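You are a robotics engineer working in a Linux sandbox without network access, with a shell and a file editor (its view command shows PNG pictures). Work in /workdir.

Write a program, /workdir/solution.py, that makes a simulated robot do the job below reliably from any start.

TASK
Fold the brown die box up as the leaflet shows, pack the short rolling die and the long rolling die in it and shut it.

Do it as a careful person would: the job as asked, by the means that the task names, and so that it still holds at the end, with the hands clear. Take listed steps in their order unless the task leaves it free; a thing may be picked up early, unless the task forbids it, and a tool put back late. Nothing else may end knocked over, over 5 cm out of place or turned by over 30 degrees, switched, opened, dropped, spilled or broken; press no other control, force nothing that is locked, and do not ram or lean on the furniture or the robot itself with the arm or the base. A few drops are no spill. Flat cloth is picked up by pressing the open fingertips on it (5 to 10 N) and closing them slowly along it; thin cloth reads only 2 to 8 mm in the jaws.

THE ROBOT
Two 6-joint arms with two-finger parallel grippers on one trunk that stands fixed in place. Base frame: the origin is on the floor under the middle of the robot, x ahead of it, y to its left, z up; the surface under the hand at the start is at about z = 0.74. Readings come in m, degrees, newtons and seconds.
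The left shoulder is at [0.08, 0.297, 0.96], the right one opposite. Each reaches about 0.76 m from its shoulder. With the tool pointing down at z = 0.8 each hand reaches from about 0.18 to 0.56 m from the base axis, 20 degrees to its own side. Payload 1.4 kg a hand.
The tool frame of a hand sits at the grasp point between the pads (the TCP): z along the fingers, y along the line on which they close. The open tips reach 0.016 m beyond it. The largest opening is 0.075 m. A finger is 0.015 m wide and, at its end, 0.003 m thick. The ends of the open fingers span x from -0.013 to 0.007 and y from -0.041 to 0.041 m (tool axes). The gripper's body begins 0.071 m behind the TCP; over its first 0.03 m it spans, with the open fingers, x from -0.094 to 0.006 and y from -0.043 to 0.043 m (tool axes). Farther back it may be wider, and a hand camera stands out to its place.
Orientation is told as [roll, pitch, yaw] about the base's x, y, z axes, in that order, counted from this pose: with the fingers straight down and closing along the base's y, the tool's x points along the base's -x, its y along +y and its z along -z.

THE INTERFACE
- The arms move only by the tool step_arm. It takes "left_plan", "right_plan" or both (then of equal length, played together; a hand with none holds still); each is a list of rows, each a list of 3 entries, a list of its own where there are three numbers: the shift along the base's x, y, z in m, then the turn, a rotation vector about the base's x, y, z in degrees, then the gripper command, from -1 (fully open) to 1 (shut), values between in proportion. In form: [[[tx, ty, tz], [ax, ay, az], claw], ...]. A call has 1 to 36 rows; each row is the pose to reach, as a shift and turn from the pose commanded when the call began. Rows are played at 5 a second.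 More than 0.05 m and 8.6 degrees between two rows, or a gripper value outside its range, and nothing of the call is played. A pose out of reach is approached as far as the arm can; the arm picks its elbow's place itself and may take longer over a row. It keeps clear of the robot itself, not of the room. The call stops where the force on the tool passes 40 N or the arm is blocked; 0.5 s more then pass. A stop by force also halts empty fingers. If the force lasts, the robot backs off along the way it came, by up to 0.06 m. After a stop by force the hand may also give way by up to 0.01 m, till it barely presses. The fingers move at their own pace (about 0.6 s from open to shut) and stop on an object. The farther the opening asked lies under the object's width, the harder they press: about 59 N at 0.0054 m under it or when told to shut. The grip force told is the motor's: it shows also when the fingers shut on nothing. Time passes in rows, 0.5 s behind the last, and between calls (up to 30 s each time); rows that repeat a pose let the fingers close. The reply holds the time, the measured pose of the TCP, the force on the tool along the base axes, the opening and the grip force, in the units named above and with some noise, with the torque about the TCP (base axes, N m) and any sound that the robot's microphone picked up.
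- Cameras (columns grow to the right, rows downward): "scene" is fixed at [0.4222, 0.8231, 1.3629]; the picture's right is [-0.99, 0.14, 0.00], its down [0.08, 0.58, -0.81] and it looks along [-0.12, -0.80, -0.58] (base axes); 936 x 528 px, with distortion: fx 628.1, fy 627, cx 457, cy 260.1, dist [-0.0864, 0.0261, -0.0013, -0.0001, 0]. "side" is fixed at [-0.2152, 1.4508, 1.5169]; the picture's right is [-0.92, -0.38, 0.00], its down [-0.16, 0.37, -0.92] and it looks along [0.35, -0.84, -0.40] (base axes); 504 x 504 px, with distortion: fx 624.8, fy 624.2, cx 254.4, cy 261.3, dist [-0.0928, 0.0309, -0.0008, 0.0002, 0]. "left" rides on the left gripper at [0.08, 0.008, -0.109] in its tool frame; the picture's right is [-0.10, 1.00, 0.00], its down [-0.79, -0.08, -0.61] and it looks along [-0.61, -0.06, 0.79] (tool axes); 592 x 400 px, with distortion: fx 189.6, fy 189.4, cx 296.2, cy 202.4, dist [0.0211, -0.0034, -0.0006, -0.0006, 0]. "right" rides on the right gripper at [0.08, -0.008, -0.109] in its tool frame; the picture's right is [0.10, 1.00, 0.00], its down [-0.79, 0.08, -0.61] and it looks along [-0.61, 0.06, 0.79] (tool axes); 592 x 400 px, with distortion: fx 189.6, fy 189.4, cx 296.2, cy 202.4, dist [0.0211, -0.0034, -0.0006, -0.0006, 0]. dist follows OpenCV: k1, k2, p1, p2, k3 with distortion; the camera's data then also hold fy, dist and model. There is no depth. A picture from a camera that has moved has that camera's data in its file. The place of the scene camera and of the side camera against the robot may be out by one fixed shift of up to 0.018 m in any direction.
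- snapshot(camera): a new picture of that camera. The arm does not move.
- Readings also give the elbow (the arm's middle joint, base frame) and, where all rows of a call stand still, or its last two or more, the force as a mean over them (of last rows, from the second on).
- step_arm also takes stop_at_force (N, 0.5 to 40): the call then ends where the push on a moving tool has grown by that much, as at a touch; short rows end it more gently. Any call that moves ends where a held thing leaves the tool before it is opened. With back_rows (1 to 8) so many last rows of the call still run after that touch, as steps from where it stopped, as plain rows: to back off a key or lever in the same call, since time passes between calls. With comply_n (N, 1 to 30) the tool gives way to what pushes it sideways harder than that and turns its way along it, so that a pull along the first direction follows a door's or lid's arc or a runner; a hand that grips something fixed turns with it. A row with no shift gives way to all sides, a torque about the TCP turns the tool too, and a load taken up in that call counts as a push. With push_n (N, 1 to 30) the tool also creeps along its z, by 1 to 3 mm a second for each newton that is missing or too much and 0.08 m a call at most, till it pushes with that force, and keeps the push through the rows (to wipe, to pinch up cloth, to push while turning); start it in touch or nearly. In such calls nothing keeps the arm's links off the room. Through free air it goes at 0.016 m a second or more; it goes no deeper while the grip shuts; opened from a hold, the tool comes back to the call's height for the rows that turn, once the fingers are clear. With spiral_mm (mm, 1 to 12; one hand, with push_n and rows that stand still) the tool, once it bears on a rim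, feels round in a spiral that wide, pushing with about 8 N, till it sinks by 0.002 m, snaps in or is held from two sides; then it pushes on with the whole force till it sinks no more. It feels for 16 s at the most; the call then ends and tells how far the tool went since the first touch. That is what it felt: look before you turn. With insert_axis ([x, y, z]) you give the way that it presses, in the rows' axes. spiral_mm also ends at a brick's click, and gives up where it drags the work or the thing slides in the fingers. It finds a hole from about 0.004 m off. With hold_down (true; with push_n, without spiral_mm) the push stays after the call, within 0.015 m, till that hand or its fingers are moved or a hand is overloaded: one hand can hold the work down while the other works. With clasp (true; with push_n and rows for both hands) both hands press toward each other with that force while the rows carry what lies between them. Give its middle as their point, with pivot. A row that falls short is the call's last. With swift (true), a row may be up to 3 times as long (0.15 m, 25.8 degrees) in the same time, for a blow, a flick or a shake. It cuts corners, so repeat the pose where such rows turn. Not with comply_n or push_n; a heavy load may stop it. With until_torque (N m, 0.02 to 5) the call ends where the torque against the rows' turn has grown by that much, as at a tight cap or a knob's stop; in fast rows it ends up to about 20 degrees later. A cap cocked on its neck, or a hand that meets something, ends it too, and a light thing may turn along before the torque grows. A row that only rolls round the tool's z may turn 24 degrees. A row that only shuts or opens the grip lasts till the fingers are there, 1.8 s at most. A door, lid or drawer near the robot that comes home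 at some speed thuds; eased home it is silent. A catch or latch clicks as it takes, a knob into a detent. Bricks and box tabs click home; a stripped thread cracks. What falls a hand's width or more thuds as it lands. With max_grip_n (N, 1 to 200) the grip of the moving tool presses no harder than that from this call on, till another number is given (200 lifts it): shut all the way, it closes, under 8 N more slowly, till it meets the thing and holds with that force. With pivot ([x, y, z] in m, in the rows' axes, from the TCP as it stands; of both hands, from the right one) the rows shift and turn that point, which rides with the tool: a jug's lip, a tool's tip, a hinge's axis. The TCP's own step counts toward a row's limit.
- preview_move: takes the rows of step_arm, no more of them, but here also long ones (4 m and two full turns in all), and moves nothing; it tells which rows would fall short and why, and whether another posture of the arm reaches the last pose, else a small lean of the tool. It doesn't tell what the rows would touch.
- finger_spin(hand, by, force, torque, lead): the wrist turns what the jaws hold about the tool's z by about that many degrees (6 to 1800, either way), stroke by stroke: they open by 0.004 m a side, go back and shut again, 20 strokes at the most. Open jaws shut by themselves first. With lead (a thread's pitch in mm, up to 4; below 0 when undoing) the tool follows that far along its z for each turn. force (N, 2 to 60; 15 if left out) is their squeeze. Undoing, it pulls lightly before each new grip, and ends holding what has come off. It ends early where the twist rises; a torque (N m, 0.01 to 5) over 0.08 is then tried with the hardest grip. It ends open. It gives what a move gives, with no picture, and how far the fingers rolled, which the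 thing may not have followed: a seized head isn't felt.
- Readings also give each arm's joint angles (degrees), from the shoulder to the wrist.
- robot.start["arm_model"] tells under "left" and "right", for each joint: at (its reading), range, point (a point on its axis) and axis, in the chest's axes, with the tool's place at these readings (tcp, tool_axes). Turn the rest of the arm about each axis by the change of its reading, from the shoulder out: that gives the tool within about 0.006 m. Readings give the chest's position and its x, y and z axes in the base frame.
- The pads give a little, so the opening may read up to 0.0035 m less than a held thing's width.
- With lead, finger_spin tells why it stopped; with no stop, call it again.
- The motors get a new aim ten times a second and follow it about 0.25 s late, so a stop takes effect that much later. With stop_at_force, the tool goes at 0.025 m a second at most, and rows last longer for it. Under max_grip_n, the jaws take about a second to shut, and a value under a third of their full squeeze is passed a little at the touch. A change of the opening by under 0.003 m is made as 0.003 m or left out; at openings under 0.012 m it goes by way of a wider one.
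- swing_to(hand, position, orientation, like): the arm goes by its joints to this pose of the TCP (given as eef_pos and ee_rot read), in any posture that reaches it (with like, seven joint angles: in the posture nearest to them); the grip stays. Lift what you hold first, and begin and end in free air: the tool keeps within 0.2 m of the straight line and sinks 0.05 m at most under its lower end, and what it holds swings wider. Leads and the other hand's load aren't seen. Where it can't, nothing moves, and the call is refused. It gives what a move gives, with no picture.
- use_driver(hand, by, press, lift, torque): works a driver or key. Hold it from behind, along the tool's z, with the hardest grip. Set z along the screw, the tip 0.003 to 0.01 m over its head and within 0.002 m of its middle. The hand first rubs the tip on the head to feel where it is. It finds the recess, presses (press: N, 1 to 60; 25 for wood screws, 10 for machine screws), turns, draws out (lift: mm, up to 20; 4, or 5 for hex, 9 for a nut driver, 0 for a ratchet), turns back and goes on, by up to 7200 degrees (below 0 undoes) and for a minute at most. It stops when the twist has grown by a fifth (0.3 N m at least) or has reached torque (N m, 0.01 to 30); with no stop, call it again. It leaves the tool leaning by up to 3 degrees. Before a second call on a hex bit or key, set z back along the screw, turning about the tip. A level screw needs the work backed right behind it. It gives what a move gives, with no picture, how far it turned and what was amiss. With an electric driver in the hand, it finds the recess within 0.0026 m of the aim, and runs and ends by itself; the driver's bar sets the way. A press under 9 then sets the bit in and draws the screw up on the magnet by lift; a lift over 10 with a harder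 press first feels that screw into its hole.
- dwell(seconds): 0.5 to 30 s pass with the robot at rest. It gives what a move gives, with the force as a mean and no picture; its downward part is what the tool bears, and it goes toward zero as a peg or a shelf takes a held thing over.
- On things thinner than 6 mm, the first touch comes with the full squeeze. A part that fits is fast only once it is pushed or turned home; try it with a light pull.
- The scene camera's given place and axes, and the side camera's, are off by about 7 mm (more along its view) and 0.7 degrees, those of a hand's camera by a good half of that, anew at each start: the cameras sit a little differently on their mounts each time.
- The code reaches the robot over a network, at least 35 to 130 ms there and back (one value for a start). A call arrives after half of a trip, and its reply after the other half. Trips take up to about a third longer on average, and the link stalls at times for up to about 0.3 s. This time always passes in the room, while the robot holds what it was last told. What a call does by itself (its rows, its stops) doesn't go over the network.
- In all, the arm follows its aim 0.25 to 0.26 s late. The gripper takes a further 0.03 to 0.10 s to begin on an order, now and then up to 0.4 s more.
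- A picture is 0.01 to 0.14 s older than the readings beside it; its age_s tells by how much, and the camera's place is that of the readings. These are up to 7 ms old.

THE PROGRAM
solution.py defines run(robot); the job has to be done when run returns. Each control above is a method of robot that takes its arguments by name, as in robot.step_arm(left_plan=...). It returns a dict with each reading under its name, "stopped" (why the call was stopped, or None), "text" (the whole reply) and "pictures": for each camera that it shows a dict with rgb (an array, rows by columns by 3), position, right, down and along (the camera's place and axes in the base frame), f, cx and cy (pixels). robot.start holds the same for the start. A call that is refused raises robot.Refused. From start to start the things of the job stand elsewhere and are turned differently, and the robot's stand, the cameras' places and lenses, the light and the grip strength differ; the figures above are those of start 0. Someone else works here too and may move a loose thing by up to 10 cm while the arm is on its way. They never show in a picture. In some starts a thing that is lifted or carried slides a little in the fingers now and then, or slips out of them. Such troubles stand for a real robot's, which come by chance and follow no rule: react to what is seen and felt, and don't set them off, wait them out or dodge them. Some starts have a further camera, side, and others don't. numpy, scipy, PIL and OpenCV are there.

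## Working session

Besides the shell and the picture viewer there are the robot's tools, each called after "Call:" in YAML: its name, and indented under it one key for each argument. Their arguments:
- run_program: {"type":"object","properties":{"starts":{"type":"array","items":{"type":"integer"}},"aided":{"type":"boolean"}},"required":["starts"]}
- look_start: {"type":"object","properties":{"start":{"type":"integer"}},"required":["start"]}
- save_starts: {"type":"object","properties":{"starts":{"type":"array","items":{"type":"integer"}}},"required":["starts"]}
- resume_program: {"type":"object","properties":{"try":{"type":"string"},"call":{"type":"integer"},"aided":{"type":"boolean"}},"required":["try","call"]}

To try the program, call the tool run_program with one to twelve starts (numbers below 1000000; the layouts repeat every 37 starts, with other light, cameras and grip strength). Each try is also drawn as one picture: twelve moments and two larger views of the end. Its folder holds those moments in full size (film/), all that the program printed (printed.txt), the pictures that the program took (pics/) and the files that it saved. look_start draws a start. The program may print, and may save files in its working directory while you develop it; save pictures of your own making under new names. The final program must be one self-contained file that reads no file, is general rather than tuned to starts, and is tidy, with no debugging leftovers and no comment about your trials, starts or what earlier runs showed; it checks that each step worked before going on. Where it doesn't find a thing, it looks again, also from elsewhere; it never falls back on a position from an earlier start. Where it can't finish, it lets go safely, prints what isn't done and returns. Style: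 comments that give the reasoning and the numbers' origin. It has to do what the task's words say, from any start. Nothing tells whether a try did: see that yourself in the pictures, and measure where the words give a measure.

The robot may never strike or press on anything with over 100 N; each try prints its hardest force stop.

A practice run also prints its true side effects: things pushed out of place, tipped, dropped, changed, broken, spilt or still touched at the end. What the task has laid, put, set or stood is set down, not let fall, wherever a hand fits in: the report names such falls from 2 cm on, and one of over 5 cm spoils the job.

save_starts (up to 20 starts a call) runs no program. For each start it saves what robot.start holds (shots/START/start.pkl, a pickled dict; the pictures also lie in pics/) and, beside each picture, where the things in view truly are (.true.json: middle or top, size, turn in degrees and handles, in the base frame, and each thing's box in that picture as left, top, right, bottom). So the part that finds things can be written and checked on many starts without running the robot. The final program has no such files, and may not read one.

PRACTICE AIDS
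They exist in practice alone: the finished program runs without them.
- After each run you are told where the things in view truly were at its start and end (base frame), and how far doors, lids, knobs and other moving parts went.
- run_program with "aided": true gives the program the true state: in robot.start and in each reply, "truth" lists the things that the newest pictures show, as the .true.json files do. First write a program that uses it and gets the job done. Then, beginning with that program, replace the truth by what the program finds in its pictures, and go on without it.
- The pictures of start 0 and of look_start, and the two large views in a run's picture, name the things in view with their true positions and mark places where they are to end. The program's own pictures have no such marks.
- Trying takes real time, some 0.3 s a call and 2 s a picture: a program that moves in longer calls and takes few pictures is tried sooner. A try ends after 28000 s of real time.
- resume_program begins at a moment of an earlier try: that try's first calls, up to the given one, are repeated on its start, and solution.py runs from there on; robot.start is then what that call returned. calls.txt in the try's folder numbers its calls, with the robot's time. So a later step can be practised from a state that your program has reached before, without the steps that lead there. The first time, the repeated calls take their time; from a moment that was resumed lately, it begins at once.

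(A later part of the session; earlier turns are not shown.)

```bash
cd /workdir; ls; wc -l src/*.py; cat mk.py
```

```text
cam.py
dry.py
fit0.py
geo.py
last.sh
lib.py
lib0.py
lib1.py
mk.py
mont.py
old
p1.py
pics
plan.py
runs
shots
solution.py
src
start0
tips.py
top.py
v
  295 src/10_base.py
   90 src/20_shapes.py
  205 src/30_sight.py
   74 src/40_eyes.py
   67 src/dev.py
    5 src/e5.py
   25 src/e6.py
   10 src/e7.py
    7 src/e8.py
    2 src/e9.py
  174 src/ops.py
  954 total
import sys,pickle,glob,re,os
def recs(r):
    d=sorted(glob.glob('/workdir/runs/%s*'%(r if '_' in r else '%03d_'%int(r))))[0]; f=open(d+'/rec.pkl','rb'); o=[]
    try:
        while 1: o.append(pickle.load(f))
    except EOFError: return d,o
if __name__=='__main__':
    st=None
    if len(sys.argv)>2:
        d,rec=recs(sys.argv[2])
        r=rec[-1] if len(sys.argv)<4 else [r for r in rec if r['n']==int(sys.argv[3])][0]
        cams=pickle.load(open(glob.glob('runs/*_start'+d.split('start')[1]+'/cams.pkl')[0],'rb'))
        st=pickle.dumps((r['n'],r['th'],r['job'],cams)); print(d,r['n'],r['tag'],r['name'])
    open('solution.py','w').write('STATE=%r\n'%st+''.join(open(f).read()+'\n\n' for f in sorted(glob.glob('src/[0-9]*.py'))+['src/ops.py','src/dev.py',sys.argv[1]]))
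```

```bash
cd /workdir; cat src/10_base.py src/20_shapes.py
```

```text
import copy
from collections import namedtuple

import cv2
import numpy as np
from scipy.ndimage import map_coordinates
from scipy.optimize import least_squares
from scipy.spatial.transform import Rotation

TABLE = 740.0
SIDE = {"left": 1, "right": -1}


class Trouble(Exception):
    """A step did not work."""


# ------------------------------------------------------------------ geometry

def sin(a):
    return np.sin(np.radians(a))


def cos(a):
    return np.cos(np.radians(a))


def heading(v):
    return np.degrees(np.arctan2(v[1], v[0]))


def wrap(a):
    return (a + 180) % 360 - 180


def vec(*a):
    return np.array(a, float)


def turn(rotvec):
    return Rotation.from_rotvec(rotvec, degrees=True).as_matrix()


def rot(axis, a):
    c, s = cos(a), sin(a)
    return np.array({"x": [[1, 0, 0], [0, c, -s], [0, s, c]],
                     "y": [[c, 0, s], [0, 1, 0], [-s, 0, c]],
                     "z": [[c, -s, 0], [s, c, 0], [0, 0, 1]]}[axis])


def rotvec(R):
    return Rotation.from_matrix(R).as_rotvec(degrees=True)


def rpy(roll=0, pitch=0, yaw=0):
    """Tool axes for the robot's roll, pitch and yaw (all zero: fingers down)."""
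    return rot("z", yaw) @ rot("y", pitch) @ rot("x", roll) @ np.diag([-1.0, 1, -1])


# An aim for one hand: the point midway between the fingertips, the tool axes,
# the opening, and the force that the fingers are to exert there.
Aim = namedtuple("Aim", "p R gap force")
TIP = vec(-3, 0, 16)    # that point in the tool frame
OPEN = 75.0


class Pose:
    """An origin and axes in the room."""

    def __init__(self, p, R):
        self.p, self.R = p, R

    def world(self, local):
        return self.p + np.asarray(local, float) @ self.R.T

    def local(self, world):
        return (world - self.p) @ self.R

    def at(self, point, R=np.eye(3)):
        return Pose(self.world(point), self.R @ R)

    def aim(self, point, R, gap=0.0, finger=0, force=(0, 0, 0)):
        """Put the middle (finger 0) or the pad's end of one finger (+1, -1) at a local point."""
        R = self.R @ R
        return Aim(self.world(point) - R[:, 1] * finger * max(gap, 0) / 2, R, gap, self.R @ force)


class Frame(Pose):
    """A place and heading on the table; z counts from the table top."""

    def __init__(self, x, y, yaw):
        super().__init__(vec(x, y, TABLE), rot("z", yaw))
        self.yaw = yaw

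    def sub(self, u, v, yaw):
        return Frame(*self.world((u, v, 0))[:2], self.yaw + yaw)


def between(a, b, t):
    return Aim(a.p + t * (b.p - a.p), turn(t * rotvec(b.R @ a.R.T)) @ a.R,
               a.gap + t * (b.gap - a.gap), a.force + t * (b.force - a.force))


# ---------------------------------------------------------------------- arms

# Link lengths as robot.start["arm_model"] gives them.
BASE, SHOULDER, UPPER, FORE, WRIST = vec(60, 300, 960), 20, 264, vec(245, 0, 60), 74
HAND = vec(44, 0, 166.3)    # TCP from the wrist centre, tool axes
LIMITS = np.array([[-150, -88, 16, -88, -88, -118], [150, 118, 175, 88, 88, 118]], float)
# Joint stiffness (N m / rad) and the lag that friction leaves (degrees), from
# comparing commands with readings.
STIFFNESS = vec(80, 80, 80, 10, 10, 10)
LAG = vec(0.4, 0.95, 0.65, 0.7, 0.6, 0.45)
# What lies behind the motors, from comparing readings with pictures of the blank: play in degrees,
# flex as a share of the motors' own give, and the wrist's sag under the hand's weight.
PLAY, FLEX = 0.09, 0.13


def sag(q):
    return vec(0, 0, 0, 0.75 * sin(q[1] + q[2] + q[3]), 0, 0)


def chain(side, q):
    """Points on the six joint axes, the axes, the TCP and the tool axes."""
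    p, A = BASE * [1, side, 1], np.eye(3)
    points, axes = [], []
    links = vec(0, 0, 0), vec(SHOULDER, 0, 0), vec(0, 0, UPPER), FORE, vec(WRIST, 0, 0), vec(0, 0, 0)
    for link, axis, angle in zip(links, "zyyyzx", q - vec(0, 0, 90, 0, 0, 0)):
        p = p + A @ link
        points.append(p)
        axes.append(A[:, "xyz".index(axis)])
        A = A @ rot(axis, angle)
    R = A @ rot("y", 90)
    return np.array(points), np.array(axes), p + R @ HAND, R


def joints(side, tcp, R):
    """Joint angles for a pose, elbow up; None where the arm does not get there."""
    x, z = R[:, 0], R[:, 2]
    w = tcp - R @ HAND - BASE * [1, side, 1]
    q1 = heading(w)
    out, across = rot("z", q1)[:, :2].T
    d = vec(z @ out, z[2])
    q5 = heading((np.hypot(*d), z @ across))
    d /= np.hypot(*d)
    r, h = vec(w @ out - SHOULDER, w[2]) - WRIST * d
    fore = np.linalg.norm(FORE)
    c = (r * r + h * h - UPPER ** 2 - fore ** 2) / (2 * UPPER * fore)
    if abs(c) > 1:
        return None
    bend = np.degrees(np.arccos(c))
    q2 = heading((h, r)) - heading((UPPER + fore * c, fore * sin(bend)))
    q3 = bend + heading(FORE[::2])
    q4 = wrap(90 - heading(d) - q2 - q3)
    x0 = np.cross(across, d[0] * out + vec(0, 0, d[1]))
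    return vec(q1, q2, q3, q4, q5, heading((x0 @ x, np.cross(x0, x) @ z)))


class Arm:
    """One arm, with what is known of the gap between its readings and the truth."""

    def __init__(self, name, start):
        self.name, self.side = name, SIDE[name]
        self.zero = np.zeros(6)     # true joint angles less the read ones
        self.shift = np.zeros(3)    # of the whole arm
        self.nudge = np.zeros(3)    # what the last close look added to that shift
        self.restart(start)
        # The camera on the hand as it is told, in tool axes; the fingertips' error in its picture; its skew.
        picture = Picture(start["pictures"][name])
        self.mount = (picture.p - self.tcp) @ self.R, self.R.T @ picture.C
        self.tip_errors, self.skew = [], np.zeros(3)

    def restart(self, reading):
        """Take the measured pose for the commanded one, as the robot does at the start and after a stop."""
        self.read(reading)
        self.command = self.tcp, self.R
        self.q_aim, self.drift, self.give = self.q, np.zeros(6), np.zeros(6)
        self.aim = self.where()

    def read(self, reading):
        self.tcp = 1000 * np.array(reading[self.name + "_eef_pos"])
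        self.R = rpy(*reading[self.name + "_ee_rot"])
        self.gap = 1000 * reading[self.name + "_finger_gap"]
        self.force = np.array(reading[self.name + "_wrist_force"])
        self.q = joints(self.side, self.tcp, self.R)

    def forward(self, q):
        _, _, p, R = chain(self.side, q + self.zero + sag(q))
        return p + self.shift + self.nudge + R @ TIP, R

    def settled(self, q):
        """Read joint angles, less the play and the flex that the motors do not see."""
        return q - PLAY * self.drift - FLEX * self.give

    def where(self):
        return Aim(*self.forward(self.settled(self.q)), min(self.gap, OPEN), np.zeros(3))

    def camera(self, q):
        p, R = self.forward(q)
        R = R @ turn(self.skew)
        error = np.median(self.tip_errors, axis=0) if self.tip_errors else 0
        return p + R @ (self.mount[0] + error - TIP), R @ self.mount[1]

    def inverse(self, aim, margin=0):
        q = joints(self.side, aim.p - self.shift - self.nudge - aim.R @ TIP, aim.R)
        if q is None:
            return None
        q = q - self.zero - sag(q)
        return q if (q > LIMITS[0] + margin).all() and (q < LIMITS[1] - margin).all() else None

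    def lead(self, aim):
        """The pose to command: each joint is led by its friction and by the give under the wanted force."""
        q = self.inverse(aim)
        self.drift = np.clip(self.drift + (q - self.q_aim) / 0.12, -1, 1)
        self.q_aim, self.aim = q, aim
        points, axes, _, _ = chain(self.side, q + self.zero)
        self.give = np.degrees(np.cross(axes, aim.p - self.shift - points) @ aim.force / 1000 / STIFFNESS)
        p, R = chain(self.side, q + self.drift * (LAG + PLAY) + (1 + FLEX) * self.give)[2:]
        return Aim(p, R, aim.gap, aim.force)

    def path(self, aims, step):
        """Rows along straight lines through the aims, at most `step` mm apart."""
        rows, a = [], self.aim
        for b in aims:
            n = max(np.linalg.norm(b.p - a.p) / step, np.linalg.norm(rotvec(b.R @ a.R.T)) / min(7, step),
                    np.linalg.norm(b.force - a.force) / 2, abs(b.gap - a.gap) / (3 * step), 1)
            n = int(np.ceil(n - 0.01))
            rows += [between(a, b, (i + 1) / n) for i in range(n)]
            a = b
        return rows

    def route(self, goal, height):
        """Rows to the goal: straight up to `height`, across joint by joint, so always in reach, and straight down."""
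        ends = [a._replace(p=vec(*a.p[:2], max(a.p[2], TABLE + height)), force=np.zeros(3)) for a in (self.aim, goal)]
        ends = [high if self.inverse(high) is not None else low for high, low in zip(ends, (self.aim, goal))]
        q0, q1 = self.inverse(ends[0], -5), self.inverse(ends[1])
        if q0 is None or q1 is None:
            raise Trouble("the %s hand does not reach %s" % (self.name, goal.p.round()))
        n = int(max(np.linalg.norm(ends[1].p - ends[0].p) / 35, np.linalg.norm(q1 - q0) / 7)) + 1
        aims = [ends[0]]
        for t in np.arange(1, n + 1) / n:
            aim = Aim(*self.forward(q0 + t * (q1 - q0)), goal.gap, np.zeros(3))
            high = aim._replace(p=vec(*aim.p[:2], max(aim.p[2], min(end.p[2] for end in ends))))
            aims.append(high if self.inverse(high) is not None else aim)
        return self.path([a for a in aims if self.inverse(a) is not None] + [goal], 40)


class Robot:
    """The two arms behind the robot's calls."""

    def __init__(self, link):
        self.link = link
        self.left, self.right = Arm("left", link.start), Arm("right", link.start)
        self.arms = self.left, self.right

    def read(self, reply):
        for arm in self.arms:
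            arm.read(reply)

    def play(self, rows, **options):
        """Play the rows of one arm or of both; the shorter list rests on its last row."""
        for arm, aims in rows.items():
            for aim in aims:
                if arm.inverse(aim) is None:
                    raise Trouble("the %s hand does not reach %s" % (arm.name, aim.p.round()))
        steps = [[Aim(*arm.command, arm.aim.gap, arm.aim.force) for arm in rows]]
        for i in range(max(map(len, rows.values()))):
            pairs = list(zip(steps[-1], [arm.lead(aims[min(i, len(aims) - 1)]) for arm, aims in rows.items()]))
            # A row may be 50 mm and 8.6 degrees long.
            n = 1 + int(max(max(np.linalg.norm(b.p - a.p) / 49, np.linalg.norm(rotvec(b.R @ a.R.T)) / 8.5)
                            for a, b in pairs))
            steps += [[between(a, b, (k + 1) / n) for a, b in pairs] for k in range(n)]
        for first in range(1, len(steps), 36):
            plans = {}
            for arm, poses in zip(rows, zip(*steps[first:first + 36])):
                p0, R0 = arm.command
                plans[arm.name + "_plan"] = [[((p - p0) / 1000).tolist(), rotvec(R @ R0.T).tolist(),
                                              float(np.clip(1 - 2 * gap / OPEN, -1, 1))] for p, R, gap, _ in poses]
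                arm.command = poses[-1][:2]
            reply = self.link.step_arm(**plans, **options)
            self.read(reply)
            short = [str(reply[key]) for key in reply if "out of reach" in key]
            if reply["stopped"] or short:
                raise Trouble(reply["stopped"] or short[0])

    def move(self, *moves, step=25, **options):
        """moves: (arm, aim, aim, ...) for one arm or for both."""
        self.play({arm: arm.path(aims, step) for arm, *aims in moves}, **options)

    def travel(self, *moves, height=90):
        """moves: (arm, goal) for one arm or for both."""
        self.play({arm: arm.route(goal, height) for arm, goal in moves})

    def wait(self, seconds):
        self.read(self.link.dwell(seconds=seconds))
# -------------------------------------------------------------------- shapes

# The blank, measured flat: u runs from the middle of the base toward the lid,
# v to the left of that. The card is 3 mm thick and folds about its mid-plane.
CARD = 3.0
HALF_U, HALF_V = 56.5, 76.5     # the base, from its middle to its creases
WALL = 53.2                     # height of the walls, and half the length of a side
Panel = namedtuple("Panel", "parent crease way outlines")


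def both_halves(*points):
    return list(points) + [(u, -v) for u, v in points]


def panels():
    """Each panel: what it hangs on, a point of its crease, the way it points when flat, convex outlines."""
    tabs = [[(u, s * v) for u in (-160, -168.5) for v in (26.5, 57.5)] for s in (1, -1)]
    wing = (114.5, 72), (118.6, 86.8), (130, 98.3), (145, 108.7), (163, 117.8), (186, 117.8), (204, 72)
    ear = (53.2, 79.5), (111.7, 79.5), (111.7, 118.4), (92, 127.7), (53.2, 127.8)
    table = {
        "base": Panel(None, None, None, [both_halves((-HALF_U, HALF_V), (HALF_U, HALF_V))]),
        "front": Panel("base", (-HALF_U, 0), (-1, 0), [both_halves((-HALF_U, 78), (-109.7, 78))]),
        "top": Panel("front", (-109.7, 0), (-1, 0), [both_halves((-109.7, 74.5), (-116.5, 74.5))]),
        "inner": Panel("top", (-116.5, 0), (-1, 0), [both_halves((-116.5, 74.5), (-165.6, 70.8))] + tabs),
        "back": Panel("base", (HALF_U, 0), (1, 0), [both_halves((HALF_U, 76), (109.7, 76))]),
        "lid": Panel("back", (109.7, 0), (1, 0), [both_halves((109.7, 72), (212.5, 72))]),
        "flap": Panel("lid", (212.5, 0), (1, 0), [both_halves((212.5, 68.5), (256, 56.8))])}
    for name, s in SIDE.items():
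        table[name + " side"] = Panel("base", (0, s * HALF_V), (0, s),
                                      [[(u, s * v) for u in (-WALL, WALL) for v in (HALF_V, HALF_V + WALL)]])
        table[name + " wing"] = Panel("lid", (0, s * 72), (0, s), [[(u, s * v) for u, v in wing]])
        for end, e in ("front", -1), ("back", 1):
            table["%s %s ear" % (name, end)] = Panel(name + " side", (e * WALL, 0), (e, 0),
                                                     [[(e * u, s * v) for u, v in ear]])
    return table


PANELS = panels()


class Thing:
    """Something that stands on the table; `state` holds x, y, yaw and whatever else shapes it."""

    def __init__(self, **state):
        self.state = state

    @property
    def frame(self):
        return Frame(self.state["x"], self.state["y"], self.state["yaw"])

    def but(self, changes):
        other = copy.copy(self)
        other.state = {**self.state, **changes}
        return other


class Box(Thing):
    """The blank in any state of folding: its state also holds each crease's angle (0: flat)."""

    def __init__(self, x, y, yaw):
        super().__init__(x=x, y=y, yaw=yaw, **{name: 0.0 for name in PANELS if name != "base"})

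    def poses(self):
        """For each panel the turn and shift that take its flat (u, v, 0) into the room."""
        frame = self.frame
        poses = {"base": (frame.R, frame.world((0, 0, CARD / 2)))}
        for name, panel in list(PANELS.items())[1:]:
            R, t = poses[panel.parent]
            du, dv = panel.way
            folded = R @ (rot("x", dv * self.state[name]) if dv else rot("y", -du * self.state[name]))
            poses[name] = folded, t + (R - folded) @ vec(*panel.crease, 0)
        return poses

    SLABS = [(name, np.array([(u, v, w) for u, v in outline for w in (-CARD / 2, CARD / 2)]))
             for name, panel in PANELS.items() for outline in panel.outlines]

    def solids(self):
        poses = self.poses()
        return [corners @ poses[name][0].T + poses[name][1] for name, corners in self.SLABS]


class Die(Thing):
    WIDTH, HEIGHT = 28.0, 16.0

    def __init__(self, x, y, yaw, length):
        super().__init__(x=x, y=y, yaw=yaw, length=length, z=0.0)

    def solids(self):
        return [self.frame.world([(u * self.state["length"] / 2, v * self.WIDTH / 2, self.state["z"] + w)
                                  for u in (-1, 1) for v in (-1, 1) for w in (0, self.HEIGHT)])]
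```

```bash
cd /workdir; cat src/ops.py src/dev.py src/e9.py
```

```text
WORLD=Frame(0,0,0)
def up(a,h): return a._replace(p=a.p+[0,0,h],force=np.zeros(3))
def park(arm,gap=OPEN): return WORLD.aim((280,370*arm.side,200),rpy(0,0,20*arm.side),gap)
def aligned(box): return box.sub(0,0,-90*round(box.yaw/90))
def press(F,x,y,lean,N=22,side=0): return F.aim((x,y,3),rpy(lean),0,0,(0,side,-N))
def hand_side(box,W): return 'left' if cos(box.state['yaw'])*W.side>0 else 'right'
def grip(box,name,point,z,x,gap=0.,force=(0,0,0),finger=0):
    R,t=box.poses()[name]; z=vec(*z); x=vec(*x); a=Pose(t,R).aim(point,np.array([x,np.cross(z,x),z]).T,gap,finger); return a._replace(force=box.frame.R@force)
def vise(b,gap=0,N=6,depth=32,p=18): return grip(b,'front',(-109.7+depth,5,3.4),(cos(p),-sin(p),0),(sin(p),cos(p),0),gap,(0,0,-N))
class Job(Robot):
    def __init__(s,link):
        super().__init__(link); s.eyes=Eyes(s); s.box=None; s.dies={}
    def tag(s,t): s.link.tag=t
    def other(s,W): return s.left if W is s.right else s.right
    def put(s,**k): s.box=s.box.but(k)
    def survey(s,views):
        """views: dx,dy from blank's middle (y toward own side), height, roll, pitch, yaw"""
        E=s.eyes; E.places.append(vec(*(s.box.state[k] for k in('x','y','yaw')))); mid=s.box.frame.world((40,0,0)); prev=None
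        for W in s.arms:
            O=s.other(W)
            for i,(dx,dy,h,roll,pitch,yaw) in enumerate(views):
                p=vec(min(mid[0]+dx,440),max(mid[1]*W.side+dy,-60)*W.side,h)
                for t in np.linspace(0,1,11):
                    a=WORLD.aim(p+t*(vec(330,200*W.side,h)-p),rpy(roll*W.side,pitch,yaw*W.side),OPEN)
                    if W.inverse(a,8) is not None: break
                else: log('no view',i); continue
                if i==0: s.travel((O,park(O)),height=120)
                s.travel((W,a))
                if not s.link.dry:
                    ok=E.sight(E.take(W),s.box)
                    if not ok: log('unseen')
            if W is s.right and not s.link.dry: E.sight(E.take(),s.box)
        if not s.link.dry:
            t=time.time(); s.box=E.calibrate(); s.link.compare('cal %.1fs'%(time.time()-t),None,s.box)
            for a in s.arms: log('  ',a.zero,a.shift,a.skew,len(a.tip_errors)); a.aim=Aim(*a.forward(a.q_aim),a.aim.gap,a.aim.force)
    def look(s,*arms,moved=6,bent=(),scene=False):
        if s.link.dry: return
        P=[s.eyes.take(a) for a in arms]+([s.eyes.take()] if scene else []); told=[(p.p,p.C) for p in P]
        if moved>10: s.box=search(P,s.box,s.box.state['yaw']+np.arange(-12,13,3),40)
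        spread={k:(2 if abs(v)>3 else .7) for k,v in s.box.state.items()}; spread.update(x=moved,y=moved,yaw=moved/3,**{k:10 for k in bent})
        F=fit(P,s.box,spread,(1.5,.25),(14,10,6,4,2,2)); s.box=F.thing
        for p,t in zip(P,told):
            if p.arm: p.arm.nudge=displacement(t,(p.p,p.C))[:3]; p.arm.aim=p.arm.aim._replace(p=p.arm.aim.p+p.arm.nudge)
        s.link.compare('look',F,s.box)
    def carry_die(s,W,die,x,y):
        yaw=(die.yaw-20*W.side+90)%180-90+20*W.side; a=WORLD.aim((*die.p[:2],5),rpy(0,0,yaw),60); g=WORLD.aim((x,y,5),rpy(),0)
        s.travel((W,up(a,50))); s.move((W,a,a._replace(gap=0),a._replace(gap=0)),step=12)
        s.travel((W,up(g,25)),height=60); s.tag('die'); s.move((W,g,g._replace(gap=45),up(g,60)._replace(gap=45)),step=8)
    def drag(s,goal):
        box=s.box.frame; d=wrap(goal.yaw-box.yaw); rows={}
        def at(arm,t):
            f=Frame(*(box.p+t*(goal.p-box.p))[:2],box.yaw+t*d); a=-box.yaw-d/2
            return f.world(rot('z',a)@[0,95*arm.side,3])
        for arm in s.arms:
            R=rpy(-10*arm.side); pts=[at(arm,t) for t in np.linspace(0,1,12)]
            g=np.gradient(pts,axis=0); g/=np.linalg.norm(g,axis=1)[:,None]
            rows[arm]=[Aim(p,R,0,8*(.35*e-[0,0,1])) for p,e in zip(pts,g)]
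        s.travel(*[(a,up(r[0],40)) for a,r in rows.items()])
        s.tag('drag'); s.move(*[(a,up(r[0],0),r[0]._replace(force=vec(0,0,-8)),*r,r[-1]._replace(force=vec(0,0,-8)),up(r[-1],0),up(r[-1],40)) for a,r in rows.items()],step=8)
        s.put(x=goal.p[0],y=goal.p[1],yaw=goal.yaw)
    def prise(s,W,H,F,hinge,length,radial,lift,angle,x=0):
        k=W.side; R=rpy(-12*k); hold=H.aim
        at=lambda out,w,f=(0,0),gap=32: F.aim((x,k*(hinge+out),w),R,gap,k,(0,k*f[0],f[1]))
        s.move((W,at(length+11,20)))
        s.tag('slide'); s.move((W,at(length+11,0),at(length+11,0,(-1,-4)),at(length-1,0,(-3.5,-3)),at(length-1,0,(-radial,-2))),(H,hold._replace(force=hold.force+F.R@[0,k*radial/2,0])),step=4)
        r=length-1; arc=[]
        for a in np.linspace(0,angle,17)[1:]:
            t=lift*min(1,a*r/1000); n=radial*np.interp(a,[30,60],[1,.6]); q=r-(r>60)*min(4,a/6); arc.append(at(q*cos(a),q*sin(a),(-n*cos(a)-t*sin(a),-n*sin(a)+t*cos(a))))
        s.tag('prise'); s.move((W,*arc),step=8)
        s.wait(3)
        h=r*sin(angle*.7)
        s.tag('off'); s.move((W,at(r*cos(angle*.7),h,(-2,0)),at(length+12,h),at(length+16,h+5,gap=0)),(H,hold),step=6)
    def bend(s,W,F,hold,hinge,length,end,seconds):
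        H=s.other(W); k=W.side
        s.tag('hold'); s.move((H,up(hold,10),up(hold,0),hold),(W,F.aim((0,k*(hinge+length+11),40),rpy(-12*k),32,k)),step=12)
        s.prise(W,H,F,hinge,length,9,4,46)
        def at(a,tilt,t=0,r=43): return F.aim((0,k*(hinge+r*cos(a)+4*sin(a)),1.5+r*sin(a)-2*cos(a)),rpy(-tilt*k),0,0,(0,-k*t*sin(a),t*cos(a)))
        s.tag('fold'); s.move((W,at(5,40,0,66),at(5,40),*[at(a,np.interp(a,[30,90],[40,25]),np.interp(a,[10,40],[0,3.5])) for a in np.arange(end,5,-7)[::-1]]),step=6)
        s.wait(seconds)
        s.tag('back'); s.move((W,*[at(a,25,np.interp(a,[.6*end,end],[0,3])) for a in np.linspace(end-5,.45*end,8)],up(at(.4*end,25,0,55),40)),step=8)
        s.tag('up'); s.move((H,up(hold,0),up(hold,80)),step=15)
    def side(s,W):
        H=s.other(W); k=W.side; F=aligned(s.box.frame); name=hand_side(s.box,W)+' side'
        s.travel((H,up(press(F,0,-30*k,25*k),80)),(W,F.aim((0,k*142,80),rpy(-12*k),OPEN,k)))
        s.look(W,H,bent=[hand_side(s.box,H)+' side']); F=aligned(s.box.frame)
        s.bend(W,F,press(F,0,-30*k,25*k),76.5,53.2,148,8); s.box=s.box.but({name:83})
    def swivel(s,goal):
        box=s.box.frame; d=wrap(goal.yaw-box.yaw); W=s.right if d>0 else s.left; O=s.other(W); k=W.side
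        at=lambda f,w,gap: f.aim((-10,k*81,w),rpy(-5*k,-25),gap)
        s.travel((W,at(aligned(box),100,40)),(O,park(O))); s.look(W,bent=['left side','right side'],scene=True)
        box=s.box.frame; F=aligned(box); d=wrap(goal.yaw-box.yaw); G=goal.sub(0,0,F.yaw-box.yaw)
        fr=lambda t: Frame(*(F.p+t*(G.p-F.p))[:2],F.yaw+t*d)
        s.tag('swivel'); s.move((W,at(F,28,40),at(F,28,0),at(F,28,0),*[at(fr(t),29,0) for t in np.linspace(0,1,20)],at(G,28,30),at(G,28,30),at(G,90,30)),step=12)
        s.put(x=goal.p[0],y=goal.p[1],yaw=goal.yaw)
    def ear_frame(s,k,far):
        """origin at the foot of the ear's crease, z along it"""
        a=s.box.state['right side' if far>0 else 'left side']
        return s.box.frame.sub(0,0,-90).at((far*HALF_V,k*WALL,1.5),rot('y',far*(90-a)))
    def ear(s,W,far,end=152,hold=6):
        k=W.side; R=rpy(0,-40,-90*k); r=36; f=-k*far; E=s.ear_frame(k,far)
        def at(a,t=0,w=28):
            n=vec(far*cos(a),k*sin(a),0); e=vec(-far*sin(a),k*cos(a),0)
            p=r*e+1.5*n+[far*np.interp(a,[70,110],[6,0]),k*5.4,w]
            gap=np.interp(a,[95,125],[50,1.5-far*p[0]])
            return E.aim(p,R,gap,f,-t*n*[np.interp(a,[95,125],[1,0]),1,0])
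        s.travel((W,at(-22,0,75)),height=75)
        s.tag('ear'); s.move((W,at(-22),*[at(a,np.interp(a,[0,20],[0,2])) for a in np.linspace(-15,end,20)]),step=6)
        s.wait(hold)
        s.tag('e-back'); s.move((W,*[at(a) for a in np.linspace(end-10,65,8)],at(60,0,75)),step=8)
        s.box=s.box.but({'%s %s ear'%('right' if far>0 else 'left','front' if k<0 else 'back'):90})
    def front(s):
        W,H=s.right,s.left; F=s.box.frame.sub(0,0,-90); x=-5; hold=H.aim
        e=lambda a: vec(0,-cos(a),sin(a)); hinge=vec(x,-HALF_U,1.5)
        def spot(f,b,r=36): return hinge+WALL*e(f)+6.8*e(f+min(.85*b,90))+r*e(f+b)+1.5*e(f+b-90)
        outer=lambda p,tilt,gap,force=(0,0,0): F.aim(p,rpy(tilt),gap,-1,force)
        def clamp(f,b,gap=0,r=27): return F.aim(spot(f,b,r)-1.5*e(f+b-90),rpy(90-f-b),gap)
        s.travel((W,F.aim((x,-177,60),rpy(12),32,-1)),height=80)
        s.prise(W,H,F,HALF_U,109,5,2.2,28,x)
        s.tag('under'); s.move((W,outer(hinge+(0,-128,25),58,25),outer(hinge+(0,-125,0),58,25),outer(hinge+(0,-120,0),58,25,(0,0,-1.5)),outer(hinge+(0,-95,0),58,25,(0,1,-1)),outer(spot(7,15,26)-(0,0,4),58,25,(0,1,1))),step=8)
        edge=lambda f,b,tilt,N: outer(spot(f,b,49)+22*vec(0,sin(tilt),-cos(tilt)),tilt,25,-N*e(f)+1.3*e(f+90))
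        s.tag('curl'); s.move((W,edge(15,20,45,2),edge(22,27,30,3.5),edge(22,40,18,2.8)),step=5)
        s.tag('curl'); s.move((W,edge(20,55,8,2.4),edge(15,72,0,2.4)),step=5)
        s.tag('curl'); s.move((W,outer(spot(8,90,30),0,25,(0,4,-1)),outer(spot(0,115,30),0,25,(0,4,-2))),step=5); s.wait(4)
        s.tag('off'); s.move((W,outer(spot(0,85,28),5,25,(0,3,0)),clamp(0,68,20)),step=6)
        s.tag('clamp'); s.move((W,clamp(0,68),clamp(0,68),clamp(0,68)),step=10); log('gap',W.gap)
        s.tag('raise'); s.move((W,*[clamp(f,68-f*.4) for f in np.linspace(5,45,8)]),step=6); s.wait(3)
        s.tag('off'); s.move((W,clamp(35,58),clamp(27,64),clamp(27,64,45),outer(hinge+75*e(30),20,50),outer(hinge+66*e(8),40,45)),step=8)
        def lift(f): return outer(hinge+44*e(f)+2*e(f-90),np.interp(f,[30,88],[40,35]),np.interp(f,[20,50],[40,68]),np.interp(f,[10,35],[0,4])*e(f+90))
        s.tag('lift'); s.move((W,*[lift(f) for f in np.linspace(5,87,14)]),step=6)
        def roll(b):
            p=spot(89,b,38); tilt=np.interp(b,[60,90,120],[38,15,0]); gap=(p[1]+58.5)/cos(tilt)
            return F.aim(p,rpy(tilt),gap,1,(0,np.interp(b,[60,100,180],[3,1.5,1.5]),-np.interp(b,[55,70,120,180],[0,4,4,1])))
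        s.tag('roll'); s.move((W,*[roll(b) for b in np.linspace(55,140,16)]),step=5)
        at=lambda z,gap,fz,fy=0: F.aim((x,-58.5,z),rpy(),gap,-1,(0,fy,fz))
        s.tag('lock'); s.move((W,at(16,34,-4,1.5),at(10,24,-6),at(5,22,-9),at(7,22,0),at(8,14,1),at(8,0,1),at(8,0,1)),step=4); log(W.gap); s.wait(1)
        s.tag('free'); s.move((W,at(8,14,0),at(8,14,0),at(8,30,0),at(80,30,0)),step=8)
        s.locked()
    def locked(s): s.put(front=90,top=85,inner=95,**{'left side':89,'right side':89,'left front ear':90,'right front ear':90})
    def take_vise(s):
        W,H=s.right,s.left; b=s.box
        s.tag('vise'); s.move((W,vise(b,35,0,-20),vise(b,35,0),vise(b,0,0),vise(b,0,0),vise(b)),step=10); log('gap',W.gap)
        s.move((H,up(H.aim,0),H.aim._replace(p=H.aim.p+(0,50,90),force=np.zeros(3))),step=15)
    def back(s):
        W,H=s.left,s.right; F=aligned(s.box.frame); v=vise(s.box); x=-5
        pivot=F.world((0,-58,0)); T=turn(7*F.R[:,0]); tipped=Aim(pivot+T@(v.p-pivot),T@v.R,0,v.force)
        e=lambda a: vec(0,cos(a),sin(a))
        at=lambda a,r,N=0: F.aim(vec(x,HALF_U,1.5)+r*e(a)+3*e(a-90),rpy(-56),0,0,N*e(a+90))
        s.travel((W,up(at(3,225),30)),height=90)
        s.tag('tip'); s.move((H,tipped),(W,at(3,225)),step=6)
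        s.tag('under'); s.move((W,at(3,178),at(14,175)),step=10)
        s.tag('raise'); s.move((H,v),(W,*[at(a,r,200/r) for a,r in((25,175),(35,175),(45,165),(55,140),(65,95),(70,45),(80,45),(90,45))]),step=12); s.wait(5)
        s.tag('off'); s.move((W,at(75,45,3),at(55,45),at(30,60),at(20,120),at(25,230)),step=14)
        s.put(back=44,lid=16)
    def carry_box(s,**goal):
        b=s.box; s.tag('carry')
        s.move((s.right,*[up(vise(b.but({k:b.state[k]+t*(v-b.state[k]) for k,v in goal.items()}),N=0),2) for t in np.linspace(0,1,8)],vise(b.but(goal))),step=12); s.put(**goal)
    def wing(s,n,end=140):
        W=s.left; k=SIDE[n]; g=25; name=n+' wing'; b=s.box
        def at(a,gap=0,out=0,low=0,w=0):
            return grip(b.but({name:a,'back':b.state['back']+low*(42-b.state['back']),'lid':b.state['lid']+low*(6-b.state['lid'])}),name,(168+out*cos(g),k*(96+out*sin(g)),w),(-cos(g),-k*sin(g),0),(sin(g),-k*cos(g),0),gap)
        s.travel((W,at(45,OPEN,60)),height=200); s.look(W,bent=['back','lid']); b=s.box
        s.tag('clamp'); s.move((W,at(32,55,55,0,-10),at(32,55,0,0,-10),at(32),at(32)),step=12); log('gap',W.gap)
        s.tag('wing'); s.move((W,*[at(a,low=min(1,(a-32)/50)) for a in np.linspace(40,end,11)]),step=10); s.wait(6)
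        s.tag('off'); s.move((W,*[at(a,low=(a-.6*end)/(.4*end)) for a in np.linspace(end-10,.6*end,5)],at(.6*end,30),at(.6*end,30,70)),step=10)
        s.put(**{name:.6*end})
    def flap(s,end=112):
        W=s.left; b=s.box; B,L=b.state['back'],b.state['lid']
        def at(t,gap=0,out=0): 
            return grip(b.but({'back':B+min(1,1.3*t)*(22-B),'lid':L+min(1,1.3*t)*(-16-L),'flap':t*end}),'flap',(232+out,0,0),(-1,0,0),(0,1,0),gap)
        s.travel((W,at(0,OPEN,60)),height=220); s.look(W,bent=['back','lid','left wing','right wing']); b=s.box; B,L=b.state['back'],b.state['lid']
        s.tag('clamp'); s.move((W,at(0,40,60),at(0,40),at(0),at(0)),step=12); log('gap',W.gap)
        s.tag('flap'); s.move((W,*[at(t) for t in np.linspace(.1,1,10)]),step=10); s.wait(5)
        rest=lambda gap,out: grip(b.but({'back':45,'lid':-5,'flap':.6*end}),'flap',(232+out,0,0),(-1,0,0),(0,1,0),gap)
        s.tag('off'); s.move((W,rest(0,0),rest(30,0),rest(30,50)),step=10); s.put(back=47,lid=-4,flap=.6*end)
# ---- development layer
import pickle,sys,re,time
LOG=open('log.txt','w')
def log(*a): print(*[np.round(x,1).tolist() if isinstance(x,(np.ndarray,float)) else x for x in a],file=LOG,flush=True)
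SH={'left side':'Ls','right side':'Rs','left front ear':'Lf','right front ear':'Rf','left back ear':'Lb','right back ear':'Rb','front wall':'F','wall top':'T','inner wall':'I','back wall':'B','lid':'Lid','left lid wing':'Lw','right lid wing':'Rw','lid flap':'Fl'}
MINE={k.replace('lid ','').replace(' wall','').replace('wall ',''):v for k,v in SH.items()}
def dump(job):
    return pickle.dumps(dict(arms=[{**a.__dict__,'aim':tuple(a.aim)} for a in job.arms],scene=job.eyes.scene,box=job.box and job.box.state,
        extra={k:(v.state if isinstance(v,Die) else v) for k,v in job.__dict__.items() if k.startswith('m_')},dies={k:d.state for k,d in job.dies.items()}))
class Link:
    """logs every call"""
    def __init__(s,r): s.r=r; s.start=r.start; s.n=0; s.th={}; s.job=None; s.tag=''; s.prev={}; s.note(r.start); s.Refused=r.Refused; s.out=open('rec.pkl','wb'); s.dry=type(r).__name__=='Fake'; s.last=None
    def note(s,r):
        for t in r.get('truth',[]): s.th[t['name']]=t
        s.fresh={t['name'] for t in r.get('truth',[])}
    def ang(s,k): return s.th['brown die box '+{v:k for k,v in SH.items()}[k]]['now']
    def box(s):
        b=s.th['brown die box']; return Box(b['centre'][0]*1000,b['centre'][1]*1000,b['yaw']+90).but({m:s.ang(v) for m,v in MINE.items() if 'brown die box '+{v:k for k,v in SH.items()}[v] in s.th})
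    def state(s,full=False):
        if 'brown die box' not in s.th: return ''
        b=s.th['brown die box']; now={v:round(s.ang(v)) for k,v in SH.items() if 'brown die box '+k in s.th}
        now['@']='%d,%d,%d d%d t%d'%(*np.round(np.array(b['centre'])*1000-[0,0,741]),wrap(b['yaw']+90),b['tilt'])
        for k in('short','long'):
            d=s.th.get(k+' rolling die')
            if d: now[k]='%d,%d,%d y%d'%(*np.round(np.array(d['centre'])*1000-[0,0,748]),d['yaw'])
        o=' '.join('%s=%s'%kv for kv in now.items() if full or kv[1]!=s.prev.get(kv[0],0)); s.prev=now; return o
    def compare(s,what,F,B):
        o=''
        if 'brown die box' in s.th:
            T=s.box().state; o=' '.join('%s%+.0f'%(MINE.get(k,k),wrap(B.state[k]-T[k])) for k in B.state if abs(wrap(B.state[k]-T[k]))>1.5)
        else: o=' '.join('%s=%.0f'%(MINE.get(k,k),v) for k,v in B.state.items() if abs(v)>3)
        log('  ',what,'%d %.2f'%(F.points,F.share) if F else '','err',o,*[a.name[0]+str(a.nudge.round(1).tolist()) for a in s.job.arms if a.nudge.any()])
    def flush(s):
        if s.last: s.last['job']=dump(s.job); pickle.dump(s.last,s.out); s.out.flush(); s.last=None
    def __getattr__(s,name):
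        def call(**k):
            s.flush()
            r=getattr(s.r,name)(**k); s.n+=1; s.note(r); b=s.job
            e=dict(n=s.n,name=name,tag=s.tag,th=dict(s.th),fresh=s.fresh,r={k:v for k,v in r.items() if k not in('pictures','text','truth')})
            if name=='snapshot': e['cam']=k['camera']; e['pic']={**r['pictures'][k['camera']],'rgb':None}
            elif name!='preview_move':
                b.read(r); o=[]
                for a in b.arms:
                    if a.name+'_plan' in k: o.append('%s%d,%d,%d'%(a.name[0],*np.round(a.where().p-a.aim.p))+(' g%.0f'%a.gap if 1<a.gap<72 and abs(a.gap-a.aim.gap)>1.5 else ''))
                x=[l[:110] for l in r['text'].split('\n') if l and not re.match('(left|right)(_| joints)|chest|t:|truth|stops so',l)]
                log(s.n,s.tag or '.',*o,s.state(),*x); s.tag=''
            s.last=e
            return r
        return call
def setup(robot):
    L=Link(robot)
    if STATE: L.start={**robot.start,'pictures':pickle.loads(STATE)[3]}
    for p in L.start['pictures'].values(): p.setdefault('rgb',np.zeros((9,9,3)))
    j=L.job=Job(L)
    if STATE:
        L.n,th,d,_=pickle.loads(STATE); L.th={**th,**L.th}; d=pickle.loads(d)
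        for a,e in zip(j.arms,d['arms']): a.__dict__.update(e); a.aim=Aim(*a.aim)
        j.eyes.scene=d['scene']; j.box=Box(0,0,0).but(d['box']); j.__dict__.update(d['extra']); j.dies={k:Die(0,0,0,0).but(v) for k,v in d['dies'].items()}
    else: pickle.dump({c:{k:v for k,v in p.items() if k!='rgb'} for c,p in robot.start['pictures'].items()},open('cams.pkl','wb'))
    return L,j
_play=Robot.play
def play(s,rows,**k): s.link.flush(); _play(s,rows,**k)
Robot.play=play
def run(robot):
    L,j=setup(robot)
    try: go(L,j)
    finally: L.flush()
def go(L,j):
    j.put(back=44,lid=16); j.carry_box(x=420,y=-10,yaw=110); j.wing('left'); j.wing('right'); j.flap()
```

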